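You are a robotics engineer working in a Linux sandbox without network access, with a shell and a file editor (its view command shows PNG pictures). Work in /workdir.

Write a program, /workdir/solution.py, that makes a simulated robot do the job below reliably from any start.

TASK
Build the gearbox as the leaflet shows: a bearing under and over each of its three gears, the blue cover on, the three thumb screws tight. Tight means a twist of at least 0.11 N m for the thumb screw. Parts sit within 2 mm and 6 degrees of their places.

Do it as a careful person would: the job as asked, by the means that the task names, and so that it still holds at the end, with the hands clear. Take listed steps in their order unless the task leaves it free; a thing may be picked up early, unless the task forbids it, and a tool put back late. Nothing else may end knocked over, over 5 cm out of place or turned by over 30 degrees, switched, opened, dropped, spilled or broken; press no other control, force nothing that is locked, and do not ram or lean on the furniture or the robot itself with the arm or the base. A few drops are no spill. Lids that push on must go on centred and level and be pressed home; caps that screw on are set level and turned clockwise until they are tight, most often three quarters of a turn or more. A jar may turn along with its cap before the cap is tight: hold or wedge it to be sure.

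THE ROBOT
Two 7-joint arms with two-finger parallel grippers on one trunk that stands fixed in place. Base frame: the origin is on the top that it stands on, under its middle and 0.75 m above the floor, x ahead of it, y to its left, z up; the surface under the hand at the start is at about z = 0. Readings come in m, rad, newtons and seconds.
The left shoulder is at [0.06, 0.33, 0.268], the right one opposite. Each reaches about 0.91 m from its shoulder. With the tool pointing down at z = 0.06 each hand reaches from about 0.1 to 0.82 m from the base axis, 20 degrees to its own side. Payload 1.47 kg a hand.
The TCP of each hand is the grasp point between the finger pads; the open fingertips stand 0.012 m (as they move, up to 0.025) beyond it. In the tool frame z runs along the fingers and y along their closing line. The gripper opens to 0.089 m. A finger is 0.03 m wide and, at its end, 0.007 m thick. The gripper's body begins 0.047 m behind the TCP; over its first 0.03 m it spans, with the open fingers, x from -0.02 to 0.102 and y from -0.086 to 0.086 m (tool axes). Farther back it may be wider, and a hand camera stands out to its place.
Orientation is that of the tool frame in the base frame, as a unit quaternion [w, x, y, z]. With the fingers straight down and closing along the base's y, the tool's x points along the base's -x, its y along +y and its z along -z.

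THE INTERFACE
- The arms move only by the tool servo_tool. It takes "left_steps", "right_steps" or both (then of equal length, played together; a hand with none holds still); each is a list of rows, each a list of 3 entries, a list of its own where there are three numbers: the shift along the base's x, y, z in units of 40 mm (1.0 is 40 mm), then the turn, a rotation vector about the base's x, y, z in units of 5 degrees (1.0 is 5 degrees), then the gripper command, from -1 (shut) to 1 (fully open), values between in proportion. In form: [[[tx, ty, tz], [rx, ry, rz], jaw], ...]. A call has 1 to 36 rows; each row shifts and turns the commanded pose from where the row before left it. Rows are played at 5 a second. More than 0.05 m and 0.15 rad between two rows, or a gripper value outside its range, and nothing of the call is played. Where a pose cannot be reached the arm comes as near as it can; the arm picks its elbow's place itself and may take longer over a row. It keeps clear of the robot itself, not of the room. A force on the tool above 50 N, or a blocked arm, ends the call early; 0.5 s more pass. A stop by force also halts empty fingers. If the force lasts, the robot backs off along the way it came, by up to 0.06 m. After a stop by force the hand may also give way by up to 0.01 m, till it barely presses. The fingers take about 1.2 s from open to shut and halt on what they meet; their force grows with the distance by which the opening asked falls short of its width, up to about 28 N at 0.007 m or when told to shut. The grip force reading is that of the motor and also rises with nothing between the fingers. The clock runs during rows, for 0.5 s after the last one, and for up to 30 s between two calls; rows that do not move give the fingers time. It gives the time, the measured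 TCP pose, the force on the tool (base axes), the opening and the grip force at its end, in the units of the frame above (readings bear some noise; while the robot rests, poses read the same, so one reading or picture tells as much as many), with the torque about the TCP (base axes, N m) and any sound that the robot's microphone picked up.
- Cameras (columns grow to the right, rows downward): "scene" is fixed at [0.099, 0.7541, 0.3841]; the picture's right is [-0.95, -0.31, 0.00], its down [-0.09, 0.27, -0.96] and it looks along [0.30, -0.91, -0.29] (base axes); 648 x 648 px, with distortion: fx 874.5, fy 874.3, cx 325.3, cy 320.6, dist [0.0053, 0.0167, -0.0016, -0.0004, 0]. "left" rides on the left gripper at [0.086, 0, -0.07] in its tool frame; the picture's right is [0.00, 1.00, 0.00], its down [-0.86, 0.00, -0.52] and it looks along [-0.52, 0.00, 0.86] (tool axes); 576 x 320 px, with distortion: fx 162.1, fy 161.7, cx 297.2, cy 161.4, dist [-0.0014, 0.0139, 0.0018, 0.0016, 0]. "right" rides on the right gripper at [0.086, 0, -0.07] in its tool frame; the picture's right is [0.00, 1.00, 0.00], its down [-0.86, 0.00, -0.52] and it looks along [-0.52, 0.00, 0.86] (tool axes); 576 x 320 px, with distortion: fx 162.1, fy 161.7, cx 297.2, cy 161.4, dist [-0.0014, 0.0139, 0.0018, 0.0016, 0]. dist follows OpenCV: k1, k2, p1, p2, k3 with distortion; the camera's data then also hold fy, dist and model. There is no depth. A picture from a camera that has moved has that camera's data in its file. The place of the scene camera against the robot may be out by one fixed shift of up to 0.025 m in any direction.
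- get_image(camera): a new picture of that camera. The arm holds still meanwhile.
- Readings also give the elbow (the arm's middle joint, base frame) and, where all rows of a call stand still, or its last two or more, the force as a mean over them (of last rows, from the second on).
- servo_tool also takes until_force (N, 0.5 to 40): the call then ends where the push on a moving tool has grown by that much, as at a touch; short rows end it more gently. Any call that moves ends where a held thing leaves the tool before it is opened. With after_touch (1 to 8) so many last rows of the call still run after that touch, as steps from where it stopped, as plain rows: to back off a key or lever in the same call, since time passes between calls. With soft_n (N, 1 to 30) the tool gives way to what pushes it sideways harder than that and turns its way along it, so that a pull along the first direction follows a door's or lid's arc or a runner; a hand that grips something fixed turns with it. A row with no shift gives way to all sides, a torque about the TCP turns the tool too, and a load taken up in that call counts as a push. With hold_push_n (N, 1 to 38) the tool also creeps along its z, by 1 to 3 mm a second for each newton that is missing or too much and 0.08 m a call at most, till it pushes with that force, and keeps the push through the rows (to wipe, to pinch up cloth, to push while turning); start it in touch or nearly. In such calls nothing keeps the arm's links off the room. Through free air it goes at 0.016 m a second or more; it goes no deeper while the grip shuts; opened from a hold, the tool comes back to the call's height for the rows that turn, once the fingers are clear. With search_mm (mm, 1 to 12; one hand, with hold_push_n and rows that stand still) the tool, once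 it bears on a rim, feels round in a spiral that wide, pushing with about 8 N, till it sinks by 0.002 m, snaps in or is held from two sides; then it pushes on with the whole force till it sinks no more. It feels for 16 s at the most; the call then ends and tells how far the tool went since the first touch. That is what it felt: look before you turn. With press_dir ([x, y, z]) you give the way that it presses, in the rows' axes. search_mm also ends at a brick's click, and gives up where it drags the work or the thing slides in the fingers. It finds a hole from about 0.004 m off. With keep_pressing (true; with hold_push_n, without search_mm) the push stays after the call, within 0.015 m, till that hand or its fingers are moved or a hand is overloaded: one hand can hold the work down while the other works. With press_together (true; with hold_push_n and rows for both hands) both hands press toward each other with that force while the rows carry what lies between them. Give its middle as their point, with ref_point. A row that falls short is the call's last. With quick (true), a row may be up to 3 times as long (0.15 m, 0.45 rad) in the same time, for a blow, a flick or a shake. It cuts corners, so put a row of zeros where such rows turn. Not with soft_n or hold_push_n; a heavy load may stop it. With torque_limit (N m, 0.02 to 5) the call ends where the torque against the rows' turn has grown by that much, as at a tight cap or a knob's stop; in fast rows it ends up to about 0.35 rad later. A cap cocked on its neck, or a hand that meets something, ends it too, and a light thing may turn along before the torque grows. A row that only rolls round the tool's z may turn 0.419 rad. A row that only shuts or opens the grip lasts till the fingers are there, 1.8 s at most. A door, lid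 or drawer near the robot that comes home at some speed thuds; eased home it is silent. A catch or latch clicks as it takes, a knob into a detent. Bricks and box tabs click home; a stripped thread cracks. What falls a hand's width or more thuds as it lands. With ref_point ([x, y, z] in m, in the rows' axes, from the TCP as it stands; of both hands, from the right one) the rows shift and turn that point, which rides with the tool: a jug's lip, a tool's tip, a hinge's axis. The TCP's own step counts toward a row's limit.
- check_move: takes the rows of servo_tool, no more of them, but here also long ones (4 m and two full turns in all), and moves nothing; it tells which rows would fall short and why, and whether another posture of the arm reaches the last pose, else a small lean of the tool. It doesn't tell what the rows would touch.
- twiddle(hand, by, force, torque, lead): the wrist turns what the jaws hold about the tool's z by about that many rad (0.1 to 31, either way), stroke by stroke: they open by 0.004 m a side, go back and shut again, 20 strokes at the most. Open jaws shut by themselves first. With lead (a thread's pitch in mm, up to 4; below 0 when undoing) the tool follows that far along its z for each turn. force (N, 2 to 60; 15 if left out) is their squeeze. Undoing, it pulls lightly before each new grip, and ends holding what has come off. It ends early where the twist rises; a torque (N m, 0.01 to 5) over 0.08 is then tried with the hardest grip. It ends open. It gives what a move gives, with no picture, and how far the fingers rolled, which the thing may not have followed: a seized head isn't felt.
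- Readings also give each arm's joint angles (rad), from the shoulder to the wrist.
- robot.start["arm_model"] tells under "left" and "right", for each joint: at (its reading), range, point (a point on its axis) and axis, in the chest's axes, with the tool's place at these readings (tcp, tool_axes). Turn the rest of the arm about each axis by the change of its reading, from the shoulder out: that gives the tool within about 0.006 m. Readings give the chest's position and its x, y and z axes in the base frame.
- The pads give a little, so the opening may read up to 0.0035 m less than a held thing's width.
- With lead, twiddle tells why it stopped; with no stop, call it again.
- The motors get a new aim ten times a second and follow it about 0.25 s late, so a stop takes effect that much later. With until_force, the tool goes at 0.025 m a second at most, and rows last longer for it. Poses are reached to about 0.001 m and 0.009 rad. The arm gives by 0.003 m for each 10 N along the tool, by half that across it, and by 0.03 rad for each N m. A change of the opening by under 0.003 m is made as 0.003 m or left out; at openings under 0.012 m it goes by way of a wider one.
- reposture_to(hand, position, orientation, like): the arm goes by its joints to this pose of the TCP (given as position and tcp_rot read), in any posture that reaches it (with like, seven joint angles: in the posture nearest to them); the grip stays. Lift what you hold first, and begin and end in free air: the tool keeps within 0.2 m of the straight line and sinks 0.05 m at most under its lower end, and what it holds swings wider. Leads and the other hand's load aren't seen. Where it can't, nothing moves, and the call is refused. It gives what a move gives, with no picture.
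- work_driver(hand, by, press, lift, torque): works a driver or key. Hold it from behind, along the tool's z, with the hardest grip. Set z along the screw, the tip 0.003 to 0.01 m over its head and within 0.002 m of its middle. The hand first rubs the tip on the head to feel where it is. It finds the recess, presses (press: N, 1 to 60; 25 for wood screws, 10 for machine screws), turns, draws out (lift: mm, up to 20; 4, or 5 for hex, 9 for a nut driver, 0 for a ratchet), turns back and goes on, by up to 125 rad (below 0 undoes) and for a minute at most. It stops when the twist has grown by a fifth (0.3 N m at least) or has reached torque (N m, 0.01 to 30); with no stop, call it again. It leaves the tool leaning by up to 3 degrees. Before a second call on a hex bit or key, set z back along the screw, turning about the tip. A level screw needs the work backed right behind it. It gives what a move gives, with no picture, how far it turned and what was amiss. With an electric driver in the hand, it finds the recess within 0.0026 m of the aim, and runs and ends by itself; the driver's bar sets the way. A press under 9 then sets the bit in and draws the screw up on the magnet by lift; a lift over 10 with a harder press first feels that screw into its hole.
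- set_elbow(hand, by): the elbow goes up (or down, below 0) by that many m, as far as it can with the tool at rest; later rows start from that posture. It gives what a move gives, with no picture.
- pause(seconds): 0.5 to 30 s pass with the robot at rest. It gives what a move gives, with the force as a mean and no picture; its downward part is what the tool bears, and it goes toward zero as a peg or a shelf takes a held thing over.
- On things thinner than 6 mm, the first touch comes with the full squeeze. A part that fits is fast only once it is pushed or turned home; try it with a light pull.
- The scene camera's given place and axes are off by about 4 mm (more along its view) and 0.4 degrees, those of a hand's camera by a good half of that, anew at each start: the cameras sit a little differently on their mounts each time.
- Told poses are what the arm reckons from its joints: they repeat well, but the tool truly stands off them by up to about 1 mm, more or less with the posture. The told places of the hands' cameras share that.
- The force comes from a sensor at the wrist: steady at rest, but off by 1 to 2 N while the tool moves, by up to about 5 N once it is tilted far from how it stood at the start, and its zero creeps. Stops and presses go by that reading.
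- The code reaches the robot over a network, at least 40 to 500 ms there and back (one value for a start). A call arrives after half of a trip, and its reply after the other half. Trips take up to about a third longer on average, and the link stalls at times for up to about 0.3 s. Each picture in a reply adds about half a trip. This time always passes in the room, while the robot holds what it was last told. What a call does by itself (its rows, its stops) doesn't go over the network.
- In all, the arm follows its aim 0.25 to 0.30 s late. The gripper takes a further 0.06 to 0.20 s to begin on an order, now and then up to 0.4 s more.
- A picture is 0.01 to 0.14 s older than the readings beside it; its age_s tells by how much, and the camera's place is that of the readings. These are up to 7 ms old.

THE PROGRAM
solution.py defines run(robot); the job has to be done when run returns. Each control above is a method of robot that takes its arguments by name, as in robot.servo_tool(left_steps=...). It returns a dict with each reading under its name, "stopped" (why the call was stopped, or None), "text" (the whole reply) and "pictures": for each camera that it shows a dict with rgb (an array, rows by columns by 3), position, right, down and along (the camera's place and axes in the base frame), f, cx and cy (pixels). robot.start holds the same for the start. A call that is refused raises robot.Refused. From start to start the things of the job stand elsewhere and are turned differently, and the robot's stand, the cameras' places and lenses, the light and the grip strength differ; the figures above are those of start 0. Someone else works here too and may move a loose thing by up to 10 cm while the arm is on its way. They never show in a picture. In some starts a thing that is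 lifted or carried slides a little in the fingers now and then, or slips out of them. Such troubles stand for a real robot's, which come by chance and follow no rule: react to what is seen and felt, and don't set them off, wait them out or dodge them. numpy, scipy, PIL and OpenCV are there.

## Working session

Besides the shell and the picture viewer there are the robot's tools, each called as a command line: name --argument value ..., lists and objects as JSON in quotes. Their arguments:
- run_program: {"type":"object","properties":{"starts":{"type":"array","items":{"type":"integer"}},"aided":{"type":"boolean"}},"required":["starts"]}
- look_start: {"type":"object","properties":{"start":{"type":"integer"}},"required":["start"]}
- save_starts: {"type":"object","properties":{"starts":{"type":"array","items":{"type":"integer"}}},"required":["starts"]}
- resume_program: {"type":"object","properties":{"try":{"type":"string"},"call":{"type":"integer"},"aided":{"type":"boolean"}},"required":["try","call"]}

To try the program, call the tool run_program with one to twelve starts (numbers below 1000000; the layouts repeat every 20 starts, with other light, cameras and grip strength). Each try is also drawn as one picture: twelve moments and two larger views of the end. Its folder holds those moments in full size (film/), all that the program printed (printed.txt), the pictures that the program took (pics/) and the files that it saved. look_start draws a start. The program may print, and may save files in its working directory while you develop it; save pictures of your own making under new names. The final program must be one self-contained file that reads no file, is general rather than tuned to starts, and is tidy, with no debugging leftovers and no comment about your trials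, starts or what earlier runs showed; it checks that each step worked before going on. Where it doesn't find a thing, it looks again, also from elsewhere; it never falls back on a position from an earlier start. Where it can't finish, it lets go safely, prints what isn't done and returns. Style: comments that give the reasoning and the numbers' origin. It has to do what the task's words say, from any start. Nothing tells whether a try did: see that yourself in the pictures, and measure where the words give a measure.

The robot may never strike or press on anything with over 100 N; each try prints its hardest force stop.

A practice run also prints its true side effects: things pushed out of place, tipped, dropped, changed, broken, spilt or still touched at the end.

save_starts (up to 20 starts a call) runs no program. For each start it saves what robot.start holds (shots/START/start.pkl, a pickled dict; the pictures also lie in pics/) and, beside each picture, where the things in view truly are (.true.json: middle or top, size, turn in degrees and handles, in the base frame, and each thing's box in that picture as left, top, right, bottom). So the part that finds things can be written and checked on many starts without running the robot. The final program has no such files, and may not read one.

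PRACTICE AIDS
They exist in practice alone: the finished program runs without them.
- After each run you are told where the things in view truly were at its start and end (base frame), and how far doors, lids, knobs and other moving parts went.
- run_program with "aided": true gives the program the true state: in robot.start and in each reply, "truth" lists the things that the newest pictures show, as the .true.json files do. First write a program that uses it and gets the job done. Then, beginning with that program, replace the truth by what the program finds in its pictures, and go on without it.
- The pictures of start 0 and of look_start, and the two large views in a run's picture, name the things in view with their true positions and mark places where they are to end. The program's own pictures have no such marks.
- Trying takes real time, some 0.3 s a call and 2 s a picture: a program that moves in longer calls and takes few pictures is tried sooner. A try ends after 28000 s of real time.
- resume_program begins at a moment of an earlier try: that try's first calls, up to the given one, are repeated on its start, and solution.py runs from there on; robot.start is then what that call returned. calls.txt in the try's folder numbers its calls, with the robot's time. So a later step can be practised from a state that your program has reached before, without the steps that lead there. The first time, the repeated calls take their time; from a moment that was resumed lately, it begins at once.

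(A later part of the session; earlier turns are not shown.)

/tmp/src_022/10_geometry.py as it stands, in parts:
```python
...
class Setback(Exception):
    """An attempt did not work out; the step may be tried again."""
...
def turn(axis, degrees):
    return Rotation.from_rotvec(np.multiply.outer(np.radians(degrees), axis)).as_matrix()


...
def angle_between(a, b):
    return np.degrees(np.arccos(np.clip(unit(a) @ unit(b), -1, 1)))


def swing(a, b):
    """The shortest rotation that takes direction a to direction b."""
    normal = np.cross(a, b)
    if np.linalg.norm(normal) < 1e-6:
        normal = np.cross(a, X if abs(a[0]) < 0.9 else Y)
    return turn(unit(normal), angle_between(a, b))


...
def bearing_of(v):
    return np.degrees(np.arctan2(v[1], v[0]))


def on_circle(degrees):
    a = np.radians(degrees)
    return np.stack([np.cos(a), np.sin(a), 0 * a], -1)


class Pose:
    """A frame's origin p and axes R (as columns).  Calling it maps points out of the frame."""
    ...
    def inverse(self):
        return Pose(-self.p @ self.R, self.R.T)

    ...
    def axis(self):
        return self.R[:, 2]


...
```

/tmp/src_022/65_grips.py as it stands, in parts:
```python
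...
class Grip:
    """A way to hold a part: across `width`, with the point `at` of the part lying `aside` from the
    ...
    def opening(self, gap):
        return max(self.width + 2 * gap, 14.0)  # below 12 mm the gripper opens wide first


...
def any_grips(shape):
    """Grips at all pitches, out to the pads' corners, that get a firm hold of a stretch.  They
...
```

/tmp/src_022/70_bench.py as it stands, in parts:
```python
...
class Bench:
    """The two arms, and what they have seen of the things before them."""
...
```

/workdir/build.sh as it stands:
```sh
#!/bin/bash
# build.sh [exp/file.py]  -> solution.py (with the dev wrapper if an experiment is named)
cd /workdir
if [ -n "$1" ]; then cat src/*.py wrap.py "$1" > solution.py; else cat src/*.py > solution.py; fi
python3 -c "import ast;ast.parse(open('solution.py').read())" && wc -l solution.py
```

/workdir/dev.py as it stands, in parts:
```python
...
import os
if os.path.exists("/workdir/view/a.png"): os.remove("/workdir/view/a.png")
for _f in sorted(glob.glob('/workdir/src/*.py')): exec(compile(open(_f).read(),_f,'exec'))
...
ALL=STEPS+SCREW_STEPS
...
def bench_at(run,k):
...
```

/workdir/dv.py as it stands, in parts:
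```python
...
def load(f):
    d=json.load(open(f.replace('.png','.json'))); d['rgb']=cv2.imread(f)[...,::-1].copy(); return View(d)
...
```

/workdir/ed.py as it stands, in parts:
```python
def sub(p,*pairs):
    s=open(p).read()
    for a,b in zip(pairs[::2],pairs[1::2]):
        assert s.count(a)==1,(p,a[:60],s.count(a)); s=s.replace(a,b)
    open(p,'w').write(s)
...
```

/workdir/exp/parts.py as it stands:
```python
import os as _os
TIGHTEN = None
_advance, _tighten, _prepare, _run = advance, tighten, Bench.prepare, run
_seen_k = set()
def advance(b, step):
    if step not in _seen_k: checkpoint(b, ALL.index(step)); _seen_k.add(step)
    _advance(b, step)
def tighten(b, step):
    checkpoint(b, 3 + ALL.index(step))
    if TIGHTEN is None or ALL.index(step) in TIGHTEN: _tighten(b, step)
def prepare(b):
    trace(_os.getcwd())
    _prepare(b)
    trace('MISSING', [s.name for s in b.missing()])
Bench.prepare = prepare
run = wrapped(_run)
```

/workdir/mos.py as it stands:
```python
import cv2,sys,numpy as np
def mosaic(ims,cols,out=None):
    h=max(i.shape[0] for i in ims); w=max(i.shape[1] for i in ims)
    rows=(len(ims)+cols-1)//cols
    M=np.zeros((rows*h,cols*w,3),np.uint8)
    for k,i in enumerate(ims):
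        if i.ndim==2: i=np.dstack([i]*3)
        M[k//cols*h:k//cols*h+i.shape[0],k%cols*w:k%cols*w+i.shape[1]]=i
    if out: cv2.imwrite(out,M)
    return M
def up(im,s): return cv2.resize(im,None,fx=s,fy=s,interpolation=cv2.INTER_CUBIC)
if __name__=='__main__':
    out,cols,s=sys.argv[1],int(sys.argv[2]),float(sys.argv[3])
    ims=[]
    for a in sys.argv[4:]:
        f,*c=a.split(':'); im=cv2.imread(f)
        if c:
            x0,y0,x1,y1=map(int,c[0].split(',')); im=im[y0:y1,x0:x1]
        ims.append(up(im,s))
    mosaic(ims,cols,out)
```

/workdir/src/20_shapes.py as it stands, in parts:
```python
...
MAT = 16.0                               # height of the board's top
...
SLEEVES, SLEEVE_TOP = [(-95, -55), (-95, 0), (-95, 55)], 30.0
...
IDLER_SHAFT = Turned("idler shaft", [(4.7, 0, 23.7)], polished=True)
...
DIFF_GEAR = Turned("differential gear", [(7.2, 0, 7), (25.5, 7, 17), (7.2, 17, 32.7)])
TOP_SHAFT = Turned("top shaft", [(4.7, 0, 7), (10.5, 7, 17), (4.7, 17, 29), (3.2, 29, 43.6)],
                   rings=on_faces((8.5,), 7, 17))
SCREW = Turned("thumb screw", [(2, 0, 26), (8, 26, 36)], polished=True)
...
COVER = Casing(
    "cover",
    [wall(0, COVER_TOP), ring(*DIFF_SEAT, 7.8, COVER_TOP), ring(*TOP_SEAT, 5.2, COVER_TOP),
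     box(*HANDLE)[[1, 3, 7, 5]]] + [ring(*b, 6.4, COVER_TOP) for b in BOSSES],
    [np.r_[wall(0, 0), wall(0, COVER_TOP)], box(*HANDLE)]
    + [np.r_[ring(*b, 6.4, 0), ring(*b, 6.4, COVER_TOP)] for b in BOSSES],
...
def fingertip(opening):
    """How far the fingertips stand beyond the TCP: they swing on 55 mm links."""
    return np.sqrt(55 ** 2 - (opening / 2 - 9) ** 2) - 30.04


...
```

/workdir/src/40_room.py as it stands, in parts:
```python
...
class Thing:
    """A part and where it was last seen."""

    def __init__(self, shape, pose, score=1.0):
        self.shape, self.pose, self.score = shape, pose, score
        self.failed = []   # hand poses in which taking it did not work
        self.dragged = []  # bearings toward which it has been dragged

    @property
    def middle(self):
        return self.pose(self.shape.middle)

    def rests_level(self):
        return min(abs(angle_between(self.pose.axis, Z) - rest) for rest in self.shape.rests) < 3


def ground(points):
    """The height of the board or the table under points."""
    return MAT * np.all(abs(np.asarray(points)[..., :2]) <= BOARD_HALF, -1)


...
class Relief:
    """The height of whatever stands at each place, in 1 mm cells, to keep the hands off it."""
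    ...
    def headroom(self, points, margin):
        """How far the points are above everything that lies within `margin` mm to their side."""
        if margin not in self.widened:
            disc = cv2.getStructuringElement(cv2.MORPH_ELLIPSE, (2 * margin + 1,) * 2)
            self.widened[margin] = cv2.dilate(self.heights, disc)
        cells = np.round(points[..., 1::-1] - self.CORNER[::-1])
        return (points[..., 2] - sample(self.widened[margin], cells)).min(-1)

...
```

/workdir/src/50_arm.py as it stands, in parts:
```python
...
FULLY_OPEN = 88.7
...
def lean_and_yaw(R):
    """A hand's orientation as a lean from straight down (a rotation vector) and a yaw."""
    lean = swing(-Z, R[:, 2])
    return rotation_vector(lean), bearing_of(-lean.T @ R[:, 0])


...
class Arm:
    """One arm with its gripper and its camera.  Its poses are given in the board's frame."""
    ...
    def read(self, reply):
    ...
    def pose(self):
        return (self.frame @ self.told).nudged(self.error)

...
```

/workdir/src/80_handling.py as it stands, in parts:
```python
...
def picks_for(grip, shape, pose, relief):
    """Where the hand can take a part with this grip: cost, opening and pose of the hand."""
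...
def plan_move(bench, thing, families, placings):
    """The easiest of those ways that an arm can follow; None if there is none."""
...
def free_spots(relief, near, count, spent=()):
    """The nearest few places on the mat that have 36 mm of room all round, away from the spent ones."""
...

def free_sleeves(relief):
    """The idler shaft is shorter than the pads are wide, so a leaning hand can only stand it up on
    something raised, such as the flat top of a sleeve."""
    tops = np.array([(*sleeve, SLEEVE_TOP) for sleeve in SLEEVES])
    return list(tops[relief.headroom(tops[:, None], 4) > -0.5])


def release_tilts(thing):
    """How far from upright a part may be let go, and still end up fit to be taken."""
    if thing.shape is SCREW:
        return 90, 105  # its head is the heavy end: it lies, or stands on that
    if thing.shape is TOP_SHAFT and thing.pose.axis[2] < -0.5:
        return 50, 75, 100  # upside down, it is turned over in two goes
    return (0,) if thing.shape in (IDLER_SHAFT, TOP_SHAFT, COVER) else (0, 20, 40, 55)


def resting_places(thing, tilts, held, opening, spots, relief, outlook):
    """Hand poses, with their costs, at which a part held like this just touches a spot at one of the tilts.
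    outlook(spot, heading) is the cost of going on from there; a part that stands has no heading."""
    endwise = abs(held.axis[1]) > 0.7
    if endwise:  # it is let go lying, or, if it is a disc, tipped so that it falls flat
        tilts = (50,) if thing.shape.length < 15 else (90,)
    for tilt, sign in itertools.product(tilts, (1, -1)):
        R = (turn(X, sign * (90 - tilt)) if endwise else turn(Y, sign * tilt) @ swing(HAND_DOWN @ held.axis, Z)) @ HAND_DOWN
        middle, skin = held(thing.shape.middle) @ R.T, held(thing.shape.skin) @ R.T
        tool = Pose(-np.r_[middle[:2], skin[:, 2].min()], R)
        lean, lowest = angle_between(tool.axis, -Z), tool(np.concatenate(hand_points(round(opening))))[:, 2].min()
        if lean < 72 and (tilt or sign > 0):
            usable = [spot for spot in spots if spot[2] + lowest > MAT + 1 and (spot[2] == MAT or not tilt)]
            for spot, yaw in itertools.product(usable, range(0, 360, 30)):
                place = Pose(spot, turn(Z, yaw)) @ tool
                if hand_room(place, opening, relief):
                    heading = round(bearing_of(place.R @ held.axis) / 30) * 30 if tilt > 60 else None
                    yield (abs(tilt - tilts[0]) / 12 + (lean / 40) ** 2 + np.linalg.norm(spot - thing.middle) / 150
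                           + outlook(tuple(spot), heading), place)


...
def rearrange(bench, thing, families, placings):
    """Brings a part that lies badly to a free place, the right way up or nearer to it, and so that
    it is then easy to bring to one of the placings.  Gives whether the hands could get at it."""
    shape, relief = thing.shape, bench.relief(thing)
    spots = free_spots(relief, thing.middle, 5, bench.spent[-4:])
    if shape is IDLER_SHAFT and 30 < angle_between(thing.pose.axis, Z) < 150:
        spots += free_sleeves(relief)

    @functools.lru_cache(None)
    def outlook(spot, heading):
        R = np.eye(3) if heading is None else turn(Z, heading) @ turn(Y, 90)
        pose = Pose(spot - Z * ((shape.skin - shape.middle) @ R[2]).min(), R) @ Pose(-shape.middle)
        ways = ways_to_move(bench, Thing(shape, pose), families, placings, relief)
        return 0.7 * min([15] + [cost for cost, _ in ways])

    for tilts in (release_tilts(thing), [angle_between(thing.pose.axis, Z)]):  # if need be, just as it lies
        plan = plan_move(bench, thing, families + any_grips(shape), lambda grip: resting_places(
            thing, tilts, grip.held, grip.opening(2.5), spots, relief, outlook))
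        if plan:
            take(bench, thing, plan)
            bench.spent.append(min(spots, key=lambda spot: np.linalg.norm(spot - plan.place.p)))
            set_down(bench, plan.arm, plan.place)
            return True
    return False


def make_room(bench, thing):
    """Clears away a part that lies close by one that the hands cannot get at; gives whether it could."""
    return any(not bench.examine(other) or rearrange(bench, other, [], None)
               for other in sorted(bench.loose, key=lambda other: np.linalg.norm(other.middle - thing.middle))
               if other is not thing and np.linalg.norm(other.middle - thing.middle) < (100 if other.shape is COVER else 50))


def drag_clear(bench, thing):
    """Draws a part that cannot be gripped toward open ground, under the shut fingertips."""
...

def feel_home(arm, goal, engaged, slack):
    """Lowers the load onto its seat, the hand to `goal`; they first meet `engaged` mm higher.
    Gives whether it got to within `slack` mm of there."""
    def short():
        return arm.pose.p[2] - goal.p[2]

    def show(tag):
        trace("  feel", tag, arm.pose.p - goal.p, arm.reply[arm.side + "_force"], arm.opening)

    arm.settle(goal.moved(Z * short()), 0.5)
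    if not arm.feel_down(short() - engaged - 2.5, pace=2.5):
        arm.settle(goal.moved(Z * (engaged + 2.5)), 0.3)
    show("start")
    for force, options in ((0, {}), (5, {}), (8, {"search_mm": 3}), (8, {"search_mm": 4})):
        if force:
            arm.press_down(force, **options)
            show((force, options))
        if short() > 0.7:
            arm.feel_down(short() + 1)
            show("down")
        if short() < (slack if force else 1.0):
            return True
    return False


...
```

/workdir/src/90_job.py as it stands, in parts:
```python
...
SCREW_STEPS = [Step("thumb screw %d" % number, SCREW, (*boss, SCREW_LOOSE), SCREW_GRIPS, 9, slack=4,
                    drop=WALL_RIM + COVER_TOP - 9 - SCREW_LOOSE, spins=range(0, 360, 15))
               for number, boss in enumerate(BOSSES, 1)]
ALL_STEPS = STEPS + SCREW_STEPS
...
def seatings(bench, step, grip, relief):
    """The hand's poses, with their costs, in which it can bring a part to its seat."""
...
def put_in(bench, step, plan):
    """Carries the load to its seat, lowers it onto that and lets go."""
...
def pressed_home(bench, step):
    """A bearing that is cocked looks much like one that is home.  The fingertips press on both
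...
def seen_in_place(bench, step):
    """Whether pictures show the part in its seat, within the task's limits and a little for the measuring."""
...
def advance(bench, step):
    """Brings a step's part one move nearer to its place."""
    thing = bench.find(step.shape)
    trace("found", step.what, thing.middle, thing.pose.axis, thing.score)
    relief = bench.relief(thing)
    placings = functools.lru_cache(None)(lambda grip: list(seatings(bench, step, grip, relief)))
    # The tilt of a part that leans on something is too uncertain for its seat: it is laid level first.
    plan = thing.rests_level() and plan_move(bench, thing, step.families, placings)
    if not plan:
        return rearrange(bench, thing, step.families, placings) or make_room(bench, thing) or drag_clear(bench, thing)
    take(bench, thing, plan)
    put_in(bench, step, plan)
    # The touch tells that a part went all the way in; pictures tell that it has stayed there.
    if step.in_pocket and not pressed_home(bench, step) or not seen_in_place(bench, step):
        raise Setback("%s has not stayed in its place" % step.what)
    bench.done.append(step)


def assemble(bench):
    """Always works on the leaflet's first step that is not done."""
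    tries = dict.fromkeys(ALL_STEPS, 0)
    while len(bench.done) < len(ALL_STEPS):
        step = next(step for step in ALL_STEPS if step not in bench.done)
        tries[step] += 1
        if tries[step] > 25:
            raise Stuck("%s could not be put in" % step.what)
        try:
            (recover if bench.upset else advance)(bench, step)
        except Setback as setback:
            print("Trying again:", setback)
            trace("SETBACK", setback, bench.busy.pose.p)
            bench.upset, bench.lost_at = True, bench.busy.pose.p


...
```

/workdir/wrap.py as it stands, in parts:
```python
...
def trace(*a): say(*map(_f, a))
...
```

```bash
cd /workdir && cat > /tmp/e.py <<'EOF'
import sys; sys.path.insert(0,'/workdir')
from ed import *
s=open('src/80_handling.py').read()
a=s.index('def free_sleeves'); b=s.index('def release_tilts'); s=s[:a]+s[b:]
open('src/80_handling.py','w').write(s)
sub('src/80_handling.py','''    if shape is IDLER_SHAFT and 30 < angle_between(thing.pose.axis, Z) < 150:
        spots += free_sleeves(relief)
''','',
'''            usable = [spot for spot in spots if spot[2] + lowest > MAT + 1 and (spot[2] == MAT or not tilt)]
            for spot, yaw in itertools.product(usable, range(0, 360, 30)):
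''','''            for spot, yaw in itertools.product([s for s in spots if s[2] + lowest > MAT + 1], range(0, 360, 30)):
''',
'''def feel_home(''','''def plan_or_prepare(bench, thing, families, placings):
    """A plan to bring a part to one of the placings.  If there is none as it lies, the part, or
    what is in the way, is moved instead.  The tilt of a part that leans on something is too
    uncertain to go by, so that is always laid level first."""
    plan = thing.rests_level() and plan_move(bench, thing, families, placings)
    if not (plan or rearrange(bench, thing, families, placings) or make_room(bench, thing)):
        drag_clear(bench, thing)
    return plan


def stand_up(bench, shaft):
    """The idler shaft is shorter than the pads are wide, so a leaning hand can only stand it on
    something raised: the flat top of a sleeve."""
    relief, grip = bench.relief(shaft), Grip(9.6, Z * 19, 2.5, 12, -60)
    tops = np.array([(*sleeve, SLEEVE_TOP) for sleeve in SLEEVES])
    free = tops[relief.headroom(tops[:, None], 4) > -0.5]
    places = list(resting_places(shaft, (0,), grip.held, grip.opening(2.5), free, relief, lambda *_: 0))
    plan = plan_or_prepare(bench, shaft, [[grip]], lambda _: places)
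    if plan:
        take(bench, shaft, plan)
        set_down(bench, plan.arm, plan.place)


def feel_home(''')
s=open('src/90_job.py').read()
a=s.index('    relief = bench.relief(thing)\n    placings'); b=s.index('def assemble')
s=s[:a]+'''    if step.shape is IDLER_SHAFT and abs(thing.pose.axis[2]) < 0.8:
        stand_up(bench, thing)
        return
    relief = bench.relief(thing)
    placings = functools.lru_cache(None)(lambda grip: list(seatings(bench, step, grip, relief)))
    plan = plan_or_prepare(bench, thing, step.families, placings)
    if plan:
        take(bench, thing, plan)
        put_in(bench, step, plan)
        # The touch tells that a part went all the way in; pictures tell that it has stayed there.
        if step.in_pocket and not pressed_home(bench, step) or not seen_in_place(bench, step):
            raise Setback("%s has not stayed in its place" % step.what)
        bench.done.append(step)


'''+s[b:]
open('src/90_job.py','w').write(s)
EOF
python3 /tmp/e.py && cat > /tmp/pl3.py <<'EOF'
exec(open("/workdir/dev.py").read())
LOG=dict(notes=[])
Arm.stage=lambda *a:True
def take(b,thing,plan):
    b.loose.remove(thing); plan.arm.load=Thing(thing.shape,plan.pick.inverse()@plan.pose)
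def set_down(b,arm,place):
    t=Thing(arm.load.shape,place@arm.load.pose); b.loose.append(t); arm.load=None; print('   set down',t.middle,t.pose.axis)
rng=np.random.default_rng(1)
for run in ('022_start108','022_start117','022_start104'):
  for i in range(5):
    b=bench_at(run,3); step=ALL[3]; shape=IDLER_SHAFT
    old=[t for t in b.loose if t.shape is shape][0]; b.loose.remove(old)
    while True:
        p=np.r_[rng.uniform(-190,130),rng.uniform(-250,300),0]; p[2]=ground(p)+4.7
        thing=Thing(shape,Pose(p,swing(Z,on_circle(rng.uniform(0,360))))@Pose(-shape.middle))
        if abs(b.relief().headroom(thing.pose(shape.skin),0))<0.3: break
    b.loose.append(thing); t0=time.time()
    print(run,p,thing.pose.axis)
    for j in range(4):
        thing=b.loose[-1]
        if abs(thing.pose.axis[2])>0.8: break
        stand_up(b,thing)
    print('   ',round(time.time()-t0,1))
EOF
python3 /tmp/pl3.py | cut -c1-150
```

```text
022_start108 [ 74.86 -24.94  20.7 ] [-0.95 -0.31  0.  ]
no plan idler shaft 0 0
plan idler shaft right 6.36 0 pick [0. 0.]/-72 place [0. 0.]/-120 33.7 23.7 [ 0.    0.   22.39]
   set down [80.   0.  20.7] [-0.87  0.5   0.  ]
plan idler shaft right 4.11 0 pick [-15. -26.]/-30 place [30. 52.]/-30 19.6 9.6 [12.   0.  22.3]
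   set down [-95.    -0.    41.85] [-0.  0.  1.]
    8.5
022_start108 [-181.18  164.43    4.7 ] [-0.97 -0.24 -0.  ]
no plan idler shaft 6 0
no plan idler shaft 24 0
plan idler shaft right 9.26 0 pick [-4. 15.]/-166 place [ 8. 13.]/150 19.6 9.6 [12.   0.  22.3]
   set down [  20.  -100.    20.7] [ 0.87 -0.5  -0.  ]
plan idler shaft right 3.92 0 pick [-15. -26.]/-30 place [52. 30.]/-60 19.6 9.6 [12.   0.  22.3]
   set down [-95.   -55.    41.85] [-0.  0.  1.]
    15.5
022_start108 [-100.27   16.86   20.7 ] [ 0.99 -0.12 -0.  ]
no plan idler shaft 0 0
plan idler shaft right 8.3 0 pick [0. 0.]/-97 place [0. 0.]/-120 33.7 23.7 [ 0.    0.   22.39]
   set down [  20.  -100.    20.7] [ 0.87 -0.5   0.  ]
plan idler shaft right 3.92 0 pick [-15. -26.]/-30 place [52. 30.]/-60 19.6 9.6 [12.   0.  22.3]
   set down [-95.   -55.    41.85] [-0. -0.  1.]
    8.5
022_start108 [117.73 148.63  20.7 ] [-0.97 -0.26  0.  ]
plan idler shaft right 6.39 0 pick [  8. -29.]/15 place [52. 30.]/-60 19.6 9.6 [12.   0.  22.3]
   set down [-95.    55.    41.85] [-0.  0.  1.]
    0.2
022_start108 [58.54 87.15 20.7 ] [ 0.87 -0.5   0.  ]
plan idler shaft right 4.8 0 pick [-15. -26.]/-30 place [30. 52.]/-30 19.6 9.6 [12.   0.  22.3]
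   set down [-95.     0.    41.85] [-0.  0.  1.]
    0.2
022_start117 [-177.33   40.72    4.7 ] [-0.97  0.25 -0.  ]
no plan idler shaft 6 0
no plan idler shaft 0 0
plan idler shaft left 12.17 0 pick [ 4. 15.]/165 place [-13.   8.]/-120 19.6 9.6 [12.   0.  22.3]
   set down [ 40.  100.   20.7] [ 0.5   0.87 -0.  ]
plan idler shaft left 4.23 0 pick [ 26. -15.]/60 place [-30.  52.]/30 19.6 9.6 [12.   0.  22.3]
   set down [-95.   -55.    41.85] [-0. -0.  1.]
    14.5
022_start117 [  -0.26 -106.95   20.7 ] [ 0.54 -0.84  0.  ]
plan idler shaft right 4.81 0 pick [-25. -16.]/-58 place [52. 30.]/-60 19.6 9.6 [12.   0.  22.3]
   set down [-95.   -55.    41.85] [-0. -0.  1.]
    0.2
022_start117 [-128.78 -205.15   20.7 ] [ 0.61 -0.79 -0.  ]
plan idler shaft left 7.06 0 pick [-24. -18.]/-52 place [-30.  52.]/30 19.6 9.6 [12.   0.  22.3]
   set down [-95.   -55.    41.85] [-0. -0.  1.]
    0.2
022_start117 [ 85.61 232.1   20.7 ] [-0.98  0.18  0.  ]
plan idler shaft right 6.15 0 pick [ -5. -30.]/-10 place [30. 52.]/-30 19.6 9.6 [12.   0.  22.3]
   set down [-95.    55.    41.85] [-0.  0.  1.]
    0.2
022_start117 [-102.3 -246.1   20.7] [-0.61 -0.79  0.  ]
plan idler shaft left 5.45 0 pick [-24.  18.]/-128 place [-52.  30.]/60 19.6 9.6 [12.   0.  22.3]
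   set down [-95.   -55.    41.85] [-0.  0.  1.]
    0.2
022_start104 [ 40.37 209.56  20.7 ] [-0.2   0.98  0.  ]
plan idler shaft left 4.29 0 pick [29.  6.]/101 place [-52.  30.]/60 19.6 9.6 [12.   0.  22.3]
   set down [-95.    55.    41.85] [-0. -0.  1.]
    0.2
022_start104 [-121.13  101.63   20.7 ] [ 0.34 -0.94  0.  ]
plan idler shaft left 3.53 0 pick [28. 10.]/110 place [-52.  30.]/60 19.6 9.6 [12.   0.  22.3]
   set down [-95.    55.    41.85] [-0. -0.  1.]
    0.2
022_start104 [ 118.37 -167.21   20.7 ] [-0.99  0.11  0.  ]
plan idler shaft left 6.51 0 pick [ -3. -30.]/-6 place [-30.  52.]/30 19.6 9.6 [12.   0.  22.3]
   set down [-95.   -55.    41.85] [-0. -0.  1.]
    0.2
022_start104 [ 96.31 -17.51  20.7 ] [-0.85 -0.53  0.  ]
plan idler shaft left 4.21 0 pick [ 16. -25.]/32 place [-30.  52.]/30 19.6 9.6 [12.   0.  22.3]
   set down [-95.   -55.    41.85] [-0.  0.  1.]
    0.2
022_start104 [-182.16  120.4     4.7 ] [ 0.87 -0.49  0.  ]
no plan idler shaft 0 0
plan idler shaft left 11.34 0 pick [0. 0.]/61 place [0. 0.]/120 33.7 23.7 [-10.     0.    22.39]
   set down [ 40.  100.   20.7] [0.87 0.5  0.  ]
plan idler shaft left 4.06 0 pick [ 15. -26.]/30 place [-52.  30.]/60 19.6 9.6 [12.   0.  22.3]
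   set down [-95.    55.    41.85] [-0. -0.  1.]
    9.5
```

```bash
cd /workdir && cat > /tmp/pl4.py <<'EOF'
exec(open("/workdir/dev.py").read())
import sys
LOG=dict(notes=[]); trace=lambda *a:None
Arm.stage=lambda *a:True
COM={SCREW:27}
def fall(t):
    s=t.shape; c=COM.get(s) or sum(r*r*(h-l)*(h+l)/2 for r,l,h in s.steps)/sum(r*r*(h-l) for r,l,h in s.steps)
    H=lambda a:-((s.skin-Z*c)@turn(Y,a)[2]).min()
    a=round(angle_between(t.pose.axis,Z)*2)/2
    while True:
        n=min((x for x in (a,a-.5,a+.5) if 0<=x<=180),key=H)
        if n==a or H(n)>H(a)-1e-6: break
        a=n
    a=min(s.rests,key=lambda r:abs(r-a)); R=turn(Z,bearing_of(t.pose.axis))@turn(Y,a)
    base=t.pose(s.skin)[:,2].min()
    return Thing(s,Pose((*t.middle[:2],base-((s.skin-s.middle)@R[2]).min()),R)@Pose(-s.middle))
def take(b,thing,plan):
    b.loose.remove(thing); plan.arm.load=Thing(thing.shape,plan.pick.inverse()@plan.pose); b.busy=plan.arm
def set_down(b,arm,place):
    t=fall(Thing(arm.load.shape,place@arm.load.pose)); b.loose.append(t); arm.load=None; path.append('%s%d'%('' if t.shape is shape else t.shape.name,angle_between(t.pose.axis,Z)))
def drag_clear(b,t): path.append('DRAG'); raise Setback()
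Bench.examine=lambda *a:True
rng=np.random.default_rng(int(sys.argv[1]))
for k,rests in ((1,(90,)),(2,(90,)),(4,(20.9,90,139.4)),(5,(50.4,105.3,180)),(6,(90,)),(11,(77,180))):
  for rest in rests:
   for run in ('022_start106','022_start117','022_start104'):
    b=bench_at(run,k); step=ALL[k]; shape=step.shape
    b.loose=[t for t in b.loose if t.shape is not shape]
    while True:
        p=np.r_[rng.uniform(-190,130),rng.uniform(-250,300),0]; R=turn(Z,rng.uniform(0,360))@turn(Y,rest); p[2]=ground(p)-((shape.skin-shape.middle)@R[2]).min()
        thing=Thing(shape,Pose(p,R)@Pose(-shape.middle))
        if abs(b.relief().headroom(thing.pose(shape.skin),0))<0.3: break
    b.loose.append(thing); t0=time.time(); path=[]
    try:
      for j in range(6):
        thing=[t for t in b.loose if t.shape is shape][0]; relief=b.relief(thing)
        placings = functools.lru_cache(None)(lambda grip: list(seatings(b, step, grip, relief)))
        if plan_or_prepare(b,thing,step.families,placings): path.append('OK'); break
    except Setback: pass
    print(shape.name,rest,run[-3:],p.round(),path,round(time.time()-t0),flush=True)
EOF
(python3 /tmp/pl4.py 1 > /tmp/o1 2>&1 & python3 /tmp/pl4.py 2 > /tmp/o2 2>&1; wait); paste -d'\n' /tmp/o1 /tmp/o2
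```

```text
small bearing 90 106 [-26. 273.  10.] ['DRAG'] 5
small bearing 90 106 [-106.  -86.   26.] ['0', 'OK'] 3
small bearing 90 117 [114. -78.  26.] ['0', 'OK'] 3
small bearing 90 117 [-161.   80.   10.] ['thumb screw89', 'DRAG'] 15
small bearing 90 104 [-181.  164.   10.] ['0', 'OK'] 4
small bearing 90 104 [-130. -220.   26.] ['0', 'OK'] 3
large bearing 90 106 [ -45. -176.   28.] ['0', 'OK'] 4
large bearing 90 106 [-52. 118.  28.] ['0', 'OK'] 4
large bearing 90 117 [-125. -106.   28.] ['180', 'OK'] 4
large bearing 90 117 [ 13. 282.  12.] ['0', 'OK'] 4
large bearing 90 104 [118. 149.  28.] ['180', 'OK'] 4
large bearing 90 104 [ -65. -147.   28.] ['180', 'OK'] 4
differential gear 20.9 106 [59. 87. 34.] ['OK'] 0
differential gear 20.9 106 [-26. 240.  34.] ['OK'] 0
differential gear 20.9 117 [-177.   41.   18.] ['0', 'OK'] 6
differential gear 20.9 117 [-88. 258.  34.] ['0', 'OK'] 5
differential gear 20.9 104 [-170.  103.   18.] ['OK'] 0
differential gear 20.9 104 [-125.  236.   34.] ['OK'] 0
differential gear 90 106 [  -0. -107.   42.] ['0', 'OK'] 4
differential gear 90 106 [ 82. 104.  42.] ['0', 'OK'] 4
differential gear 90 117 [-129. -205.   42.] ['0', 'OK'] 4
differential gear 90 117 [-25.  76.  42.] ['0', 'OK'] 3
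differential gear 90 104 [ 86. 232.  42.] ['0', 'OK'] 4
differential gear 90 104 [-50. 241.  42.] ['0', 'OK'] 4
differential gear 139.4 106 [-102. -246.   33.] ['0', 'OK'] 3
differential gear 139.4 106 [75. 24. 33.] ['0', 'OK'] 3
differential gear 139.4 117 [ 40. 210.  33.] ['0', 'OK'] 3
differential gear 139.4 117 [-82.  38.  33.] ['0', 'OK'] 3
differential gear 139.4 104 [-121.  102.   33.] ['0', 'OK'] 3
differential gear 139.4 104 [-44. 244.  33.] ['0', 'OK'] 3
top shaft 50.4 106 [ 118. -167.   34.] ['0', 'OK'] 4
top shaft 50.4 106 [-67. 286.  18.] ['OK'] 0
top shaft 50.4 117 [ 96. -18.  34.] ['OK'] 0
top shaft 50.4 117 [ 55. -26.  34.] ['OK'] 0
top shaft 50.4 104 [ 75. 237.  34.] ['OK'] 0
top shaft 50.4 104 [-135. -150.   34.] ['0', 'OK'] 3
top shaft 105.3 106 [ 42. 110.  25.] ['0', 'OK'] 3
top shaft 105.3 106 [-154. -239.    9.] ['DRAG'] 5
top shaft 105.3 117 [88. 98. 25.] ['105', '105', '105', '105', '105', '105'] 29
top shaft 105.3 117 [50. 66. 25.] ['105', '105', '105', '105', '0', 'OK'] 22
top shaft 105.3 104 [-81.  49.  25.] ['105', '0', 'OK'] 8
top shaft 105.3 104 [-95. 260.  25.] ['0', 'OK'] 3
top shaft 180 106 [ 129. -116.   38.] ['89', '0', 'OK'] 5
top shaft 180 106 [-186.  -87.   22.] ['89', '0', 'OK'] 5
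top shaft 180 117 [-167. -108.   22.] ['89', '89', '89', '89', '89', '0'] 17
top shaft 180 117 [124.  -5.  38.] ['89', '0', 'OK'] 5
top shaft 180 104 [  33. -179.   38.] ['89', '0', 'OK'] 6
top shaft 180 104 [ -22. -246.   38.] ['89', '0', 'OK'] 5
idler gear 90 106 [-55. 116.  30.] ['0', 'OK'] 4
idler gear 90 106 [  6. -93.  30.] ['180', 'OK'] 4
idler gear 90 117 [-73.  -3.  30.] ['0', 'OK'] 4
idler gear 90 117 [ 118. -217.   30.] ['180', 'OK'] 4
idler gear 90 104 [-89. -78.  30.] ['180', 'OK'] 4
idler gear 90 104 [-10. 174.  30.] ['0', 'OK'] 4
thumb screw 77 106 [121. 176.  22.] ['OK'] 0
thumb screw 77 106 [-131.    1.   22.] ['OK'] 0
thumb screw 77 117 [53. 78. 22.] ['OK'] 0
thumb screw 77 117 [ 99. 227.  22.] ['OK'] 0
thumb screw 77 104 [-28. 182.  22.] ['89', 'OK'] 6
thumb screw 77 104 [-173.  287.    6.] ['OK'] 0
thumb screw 180 106 [56. 39. 34.] ['89', 'OK'] 6
thumb screw 180 106 [-162. -110.   18.] ['89', 'OK'] 6
thumb screw 180 117 [119. -29.  34.] ['89', 'OK'] 6
thumb screw 180 117 [-67.  -4.  34.] ['89', 'OK'] 6
thumb screw 180 104 [  81. -182.   34.] ['89', 'OK'] 6
thumb screw 180 104 [74. 51. 34.] ['89', 'OK'] 5
```

```bash
cd /workdir && cat > /tmp/pl5.py <<'EOF'
exec(open("/workdir/dev.py").read())
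shape=TOP_SHAFT; relief=Relief([]); 
for rest in (105.3,50.4,90):
    R=turn(Y,rest); p=np.array([60,-150,16-((shape.skin-shape.middle)@R[2]).min()]); thing=Thing(shape,Pose(p,R)@Pose(-shape.middle))
    for fam in any_grips(shape)[:-2]:
        ok=[]
        for g in fam:
            picks=list(picks_for(g,shape,thing.pose,relief))
            pl=list(resting_places(thing,(0,),g.held,g.opening(2.5),[np.array([60,-150,16.])],relief,lambda *a:0)) if picks else []
            if pl: ok.append((g,picks))
        if ok:
            g,picks=ok[0]; print(rest,g.width,g.at[2],'aside',g.held(g.at)[0],'depth',round(fingertip(g.width)-g.held(g.at)[2],1),'pitch',round(np.degrees(np.arctan2(-g.held.axis[0],-g.held.axis[2]))),round(g.cost,1),len(ok),[(round(c,1),np.degrees(lean_and_yaw(t.R)[0]).round()) for c,o,t in picks][:3])
EOF
python3 /tmp/pl5.py
```

```text
50.4 9.6 23.0 aside -12.0 depth 4.0 pitch -60 0.8 4 [(np.float64(0.1), array([ -0., -10.,   0.])), (np.float64(1.1), array([13., -9.,  0.])), (np.float64(4.0), array([26., -6.,  0.]))]
50.4 9.6 23.0 aside -12.0 depth 4.0 pitch -45 0.6 4 [(np.float64(0.0), array([-0.,  5.,  0.])), (np.float64(1.0), array([11.,  6.,  0.])), (np.float64(3.9), array([21.,  9.,  0.]))]
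50.4 9.6 23.0 aside -12.000000000000002 depth 4.0 pitch -30 0.4 7 [(np.float64(2.3), array([-0., 20.,  0.])), (np.float64(6.0), array([15., 23.,  0.])), (np.float64(10.3), array([22., 27.,  0.]))]
50.4 9.6 23.0 aside 10.0 depth 2.5 pitch -15 1.1 4 [(np.float64(2.8), array([-0., 35.,  0.]))]
50.4 9.6 23.0 aside -12.0 depth 2.5 pitch 15 1.1 13 [(np.float64(4.5), array([-8., 37.,  0.])), (np.float64(1.7), array([-4., 36.,  0.])), (np.float64(0.8), array([-0., 35.,  0.]))]
50.4 9.6 23.0 aside 12.000000000000002 depth 4.0 pitch 30 0.4 7 [(np.float64(8.3), array([-22.,  27.,   0.])), (np.float64(4.0), array([-15.,  23.,   0.])), (np.float64(1.2), array([-8., 21.,  0.]))]
50.4 9.6 23.0 aside 12.0 depth 4.0 pitch 45 0.6 4 [(np.float64(8.3), array([-30.,  14.,   0.])), (np.float64(3.9), array([-21.,   9.,   0.])), (np.float64(1.0), array([-11.,   6.,   0.]))]
50.4 6.4 36.5 aside -12.0 depth 8.0 pitch -60 0.1 12 [(np.float64(0.1), array([ -0., -10.,   0.])), (np.float64(1.1), array([13., -9.,  0.])), (np.float64(4.0), array([26., -6.,  0.]))]
50.4 6.4 36.5 aside -12.0 depth 8.0 pitch -45 0.1 20 [(np.float64(0.0), array([-0.,  5.,  0.])), (np.float64(1.0), array([11.,  6.,  0.])), (np.float64(3.9), array([21.,  9.,  0.]))]
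50.4 6.4 36.5 aside -12.0 depth 5.5 pitch -30 0.2 23 [(np.float64(10.3), array([22., 27.,  0.])), (np.float64(10.3), array([-22.,  27.,   0.]))]
50.4 6.4 36.5 aside -12.0 depth 5.5 pitch 15 0.2 28 [(np.float64(4.5), array([-8., 37.,  0.])), (np.float64(1.7), array([-4., 36.,  0.])), (np.float64(0.8), array([-0., 35.,  0.]))]
50.4 6.4 36.5 aside -10.0 depth 5.5 pitch 30 0.2 23 [(np.float64(8.3), array([-22.,  27.,   0.])), (np.float64(4.0), array([-15.,  23.,   0.])), (np.float64(1.2), array([-8., 21.,  0.]))]
50.4 6.4 36.5 aside 12.0 depth 8.0 pitch 45 0.1 20 [(np.float64(8.3), array([-30.,  14.,   0.])), (np.float64(3.9), array([-21.,   9.,   0.])), (np.float64(1.0), array([-11.,   6.,   0.]))]
50.4 19 12.0 aside -7.0 depth 8.0 pitch -60 0.1 15 [(np.float64(0.1), array([ -0., -10.,   0.]))]
50.4 19 12.0 aside -10.0 depth 8.0 pitch -45 0.1 14 [(np.float64(0.0), array([-0.,  5.,  0.]))]
50.4 19 12.0 aside 0.0 depth 4.0 pitch -30 0.8 7 [(np.float64(0.3), array([-0., 20.,  0.]))]
50.4 19 12.0 aside 7.0 depth 5.5 pitch -15 0.3 10 [(np.float64(2.8), array([-0., 35.,  0.]))]
50.4 19 12.0 aside -7.0 depth 5.5 pitch 15 0.3 11 [(np.float64(0.8), array([-0., 35.,  0.]))]
50.4 19 12.0 aside 0.0 depth 4.0 pitch 30 0.8 7 [(np.float64(0.3), array([-0., 20.,  0.]))]
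50.4 19 12.0 aside 12.0 depth 5.5 pitch 45 0.8 6 [(np.float64(0.0), array([-0.,  5.,  0.]))]
```

```bash
cd /workdir && sed -i 's/R=turn(Y,rest)/R=turn(Z,90)@turn(Y,rest)/; s/for rest in (105.3,50.4,90)/for rest in (105.3,90)/; s/\[60,-150,/[40,-100,/g' /tmp/pl5.py && python3 /tmp/pl5.py | sed 's/np.float64//g; s/array//g'; grep -h "top shaft" runs/02[012]_*/trace.txt | grep -E "plan|examined" | grep -vE "\[-?0\. +-?0\. +1\.\]|pick \[-?0\. +-?0\.\]" | cut -c1-170 | head -30
```

```text
105.3 6.4 36.5 aside -12.0 depth 2.5 pitch 45 1.7 1 [((4.3), ([-60.,   0.,   0.]))]
90 6.4 36.5 aside 0.0 depth 1.0 pitch -60 1.1 1 [((0.6), ([-30.,   0.,   0.]))]
90 6.4 36.5 aside -10.0 depth 5.5 pitch 30 0.2 9 [((2.2), ([-60.,   0.,   0.]))]
90 6.4 36.5 aside -7.0 depth 2.5 pitch 45 0.5 6 [((1.3), ([-45.,  -0.,   0.]))]
#412 t557 examined top shaft [-83.94 258.03  37.8 ] [ 0. -0.  1.] 0.63 moved 0.14 [406, 409, 412]
#407 t509 examined top shaft [ 27.82 111.08  37.8 ] [ 0. -0.  1.] 0.63 moved 0.24 [401, 404, 407]
#429 t536 examined top shaft [ 12.96 110.04  37.8 ] [ 0. -0.  1.] 0.65 True moved 0.23 [423, 426, 429]
#472 t601 examined top shaft [ -0.5  -34.98  40.33] [ 0.01 -0.01  1.  ] 0.58 True moved 1.44 [466, 469, 472]
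#390 t594 examined top shaft [-159.24   68.19   21.8 ] [ 0. -0.  1.] 0.75 True moved 0.22 [377, 380, 390]
#765 t1198 examined top shaft [ 19.11 293.97  21.8 ] [ 0. -0.  1.] 0.67 True moved 0.36 [759, 762, 765]
#905 t1439 examined top shaft [65.3  34.9  24.86] [-0.05 -0.96 -0.26] 0.44 True moved 0.3 [899, 902, 905]
#914 t1451 examined top shaft [65.31 34.83 24.86] [-0.03 -0.96 -0.26] 0.44 True moved 0.08 [908, 911, 914]
#914 t1451 no plan top shaft 0 0
#914 t1451 no plan top shaft 6 3
#923 t1466 examined top shaft [65.28 34.82 24.86] [-0.05 -0.96 -0.26] 0.44 True moved 0.03 [917, 920, 923]
#923 t1466 no plan top shaft 0 0
#923 t1466 no plan top shaft 6 3
#932 t1480 examined top shaft [65.43 34.8  24.86] [-0.06 -0.96 -0.26] 0.46 True moved 0.16 [926, 929, 932]
#932 t1480 no plan top shaft 0 0
#932 t1480 no plan top shaft 6 3
#941 t1494 examined top shaft [65.32 35.3  24.86] [-0.05 -0.96 -0.26] 0.43 True moved 0.51 [935, 938, 941]
#941 t1494 no plan top shaft 0 0
#941 t1494 no plan top shaft 6 3
#950 t1509 examined top shaft [65.36 34.88 24.86] [-0.05 -0.96 -0.26] 0.43 True moved 0.42 [944, 947, 950]
#950 t1509 no plan top shaft 0 0
#950 t1509 no plan top shaft 6 3
#959 t1523 examined top shaft [65.19 34.72 24.86] [-0.05 -0.96 -0.26] 0.45 True moved 0.23 [953, 956, 959]
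#959 t1523 no plan top shaft 0 0
#959 t1523 no plan top shaft 6 3
#968 t1538 examined top shaft [65.64 34.86 24.86] [-0.02 -0.96 -0.26] 0.45 True moved 0.47 [962, 965, 968]
#968 t1538 no plan top shaft 0 0
#968 t1538 no plan top shaft 6 3
#977 t1552 examined top shaft [65.28 34.99 24.86] [-0.04 -0.96 -0.26] 0.44 True moved 0.39 [971, 974, 977]
#977 t1552 no plan top shaft 0 0
```

```bash
cd /workdir && cat > /tmp/e.py <<'EOF'
import sys; sys.path.insert(0,'/workdir')
from ed import *
s=open('src/80_handling.py').read()
a=s.index('def stand_up'); b=s.index('def feel_home')
s=s[:a]+'''# A lying shaft is taken at its upper end with a corner of the pads, so that the hand leans one way
# as it picks the shaft up and the other way as it stands it down.
UPENDING = {IDLER_SHAFT: [[Grip(9.6, Z * 19, 2.5, 12, -60)]],
            TOP_SHAFT: [[Grip(6.4, Z * 36.5, 5.5, -10, 30)], [Grip(6.4, Z * 36.5, 2.5, -12, 45)]]}


def stand_up(bench, shaft):
    relief = bench.relief(shaft)
    if shaft.shape is IDLER_SHAFT:  # it is shorter than the pads are wide, so it needs a pedestal
        tops = np.array([(*sleeve, SLEEVE_TOP) for sleeve in SLEEVES])
        spots = tops[relief.headroom(tops[:, None], 4) > -0.5]
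    else:
        spots = free_spots(relief, shaft.middle, 6)
    placings = functools.lru_cache(None)(lambda grip: list(
        resting_places(shaft, (0,), grip.held, grip.opening(2.5), spots, relief, lambda *_: 0)))
    plan = plan_or_prepare(bench, shaft, UPENDING[shaft.shape], placings)
    if plan:
        take(bench, shaft, plan)
        set_down(bench, plan.arm, plan.place)


'''+s[b:]
open('src/80_handling.py','w').write(s)
sub('src/80_handling.py','''        R = np.eye(3) if heading is None else turn(Z, heading) @ turn(Y, 90)
''','''        lying = max(rest for rest in shape.rests if rest < 120)
        R = np.eye(3) if heading is None else turn(Z, heading) @ turn(Y, lying)
''',
'thing.shape is TOP_SHAFT and thing.pose.axis[2] < -0.5','thing.shape is TOP_SHAFT and thing.tilt > 120')
sub('src/40_room.py','''    def rests_level(self):
        return min(abs(angle_between(self.pose.axis, Z) - rest) for rest in self.shape.rests) < 3
''','''    @property
    def tilt(self):
        """How far it is from standing the right way up."""
        tilt = angle_between(self.pose.axis, Z)
        return min(tilt, 180 - tilt) if self.shape.reversible else tilt

    def rests_level(self):
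        return min(abs(self.tilt - rest) for rest in self.shape.rests) < 3
''')
sub('src/90_job.py','if step.shape is IDLER_SHAFT and abs(thing.pose.axis[2]) < 0.8:','if step.shape in UPENDING and thing.tilt > 35:')
s=open('/tmp/pl4.py').read()
s=s.replace("for k,rests in ((1,(90,)),(2,(90,)),(4,(20.9,90,139.4)),(5,(50.4,105.3,180)),(6,(90,)),(11,(77,180))):","for k,rests in ((5,(50.4,90,105.3,105.3,180)),(11,(90,))):")
s=s.replace("        placings =","        if shape in UPENDING and thing.tilt>35: stand_up(b,thing); continue\n        placings =")
s=s.replace("COM={SCREW:27}","COM={SCREW:27,TOP_SHAFT:17.5}")
open('/tmp/pl4b.py','w').write(s)
EOF
python3 /tmp/e.py; (python3 /tmp/pl4b.py 1 > /tmp/o1 2>&1 & python3 /tmp/pl4b.py 2 > /tmp/o2 2>&1; wait); paste -d'\n' /tmp/o1 /tmp/o2
```

```text
top shaft 50.4 106 [114. -78.  34.] ['0', 'OK'] 0
top shaft 50.4 106 [-106.  -86.   34.] ['0', 'OK'] 0
top shaft 50.4 117 [ 75. -25.  34.] ['0', 'OK'] 0
top shaft 50.4 117 [-130. -220.   34.] ['0', 'OK'] 0
top shaft 50.4 104 [-181.  164.   18.] ['0', 'OK'] 0
top shaft 50.4 104 [-52. 118.  34.] ['0', 'OK'] 0
top shaft 90 106 [-125. -106.   27.] ['0', 'OK'] 0
top shaft 90 106 [ 13. 282.  11.] ['105', '0', 'OK'] 6
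top shaft 90 117 [-100.   17.   26.] ['105', '0', 'OK'] 4
top shaft 90 117 [ -65. -147.   27.] ['0', 'OK'] 0
top shaft 90 104 [118. 149.  26.] ['0', 'OK'] 0
top shaft 90 104 [-26. 240.  27.] ['105', '0', 'OK'] 3
top shaft 105.3 106 [59. 87. 25.] ['105', '0', 'OK'] 5
top shaft 105.3 106 [-88. 258.  25.] ['105', '0', 'OK'] 4
top shaft 105.3 117 [-177.   41.    9.] ['105', '0', 'OK'] 6
top shaft 105.3 117 [-125.  236.   25.] ['0', 'OK'] 0
top shaft 105.3 104 [-170.  103.    9.] ['105', '0', 'OK'] 5
top shaft 105.3 104 [ 82. 104.  25.] ['0', 'OK'] 0
top shaft 105.3 106 [  -0. -107.   25.] ['105', '0', 'OK'] 5
top shaft 105.3 106 [-25.  76.  25.] ['105', '105', '0', 'OK'] 10
top shaft 105.3 117 [-129. -205.   25.] ['105', '0', 'OK'] 6
top shaft 105.3 117 [75. 24. 25.] ['0', 'OK'] 0
top shaft 105.3 104 [ 86. 232.  25.] ['0', 'OK'] 0
top shaft 105.3 104 [-82.  38.  25.] ['105', '0', 'OK'] 5
top shaft 180 106 [-102. -246.   38.] ['105', '0', 'OK'] 3
top shaft 180 106 [-158. -229.   22.] ['105', '0', 'OK'] 3
top shaft 180 117 [ 40. 210.  38.] ['105', '0', 'OK'] 3
top shaft 180 117 [-67. 286.  22.] ['105', '0', 'OK'] 3
top shaft 180 104 [-121.  102.   38.] ['105', '0', 'OK'] 3
top shaft 180 104 [ 55. -26.  38.] ['105', '0', 'OK'] 3
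thumb screw 90 106 [ 118. -167.   24.] ['OK'] 0
thumb screw 90 106 [50. 66. 24.] ['89', 'OK'] 5
thumb screw 90 117 [ 96. -18.  24.] ['OK'] 0
thumb screw 90 117 [-28. 281.   8.] ['89', 'OK'] 5
thumb screw 90 104 [-182.  120.    8.] ['OK'] 0
thumb screw 90 104 [-95. 260.  24.] ['OK'] 0
```

```bash
cd /workdir && cat > exp/drop2.py <<'EOF'
import zlib as _z
_rng = np.random.default_rng(_z.crc32(_os.getcwd().encode()))
TO_DROP = [IDLER_SHAFT, TOP_SHAFT, COVER, DIFF_GEAR]
_play, _take = Arm.play, take
_armed = [False]
def take(b, thing, plan):
    _take(b, thing, plan); _armed[0] = thing.shape in TO_DROP
    if _armed[0]: TO_DROP.remove(thing.shape)
def play(arm, poses, opening=None, **kw):
    if _armed[0] and arm.load and not kw and len(poses) > 4:
        _armed[0] = False
        i = _rng.integers(1, min(len(poses), 7))
        rows = arm.rows(poses[:i + 2], 0)
        for r in rows[i - 1:]: r[2] = float(np.clip(2 * (arm.gripped + 6) / FULLY_OPEN - 1, -1, 1))
        arm.read(arm.robot.servo_tool(**{arm.side + "_steps": rows}))
        trace('INJECT', arm.load.shape.name, poses[i].p, i, len(poses))
        return _play(arm, [arm.pose] * 5, 0)
    return _play(arm, poses, opening, **kw)
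Arm.play = play
TIGHTEN = set()
SCREW_STEPS.clear(); del ALL_STEPS[11:]
EOF
cat exp/parts.py exp/drop2.py > exp/both.py && ./build.sh exp/both.py
```

```text
2264 solution.py
```

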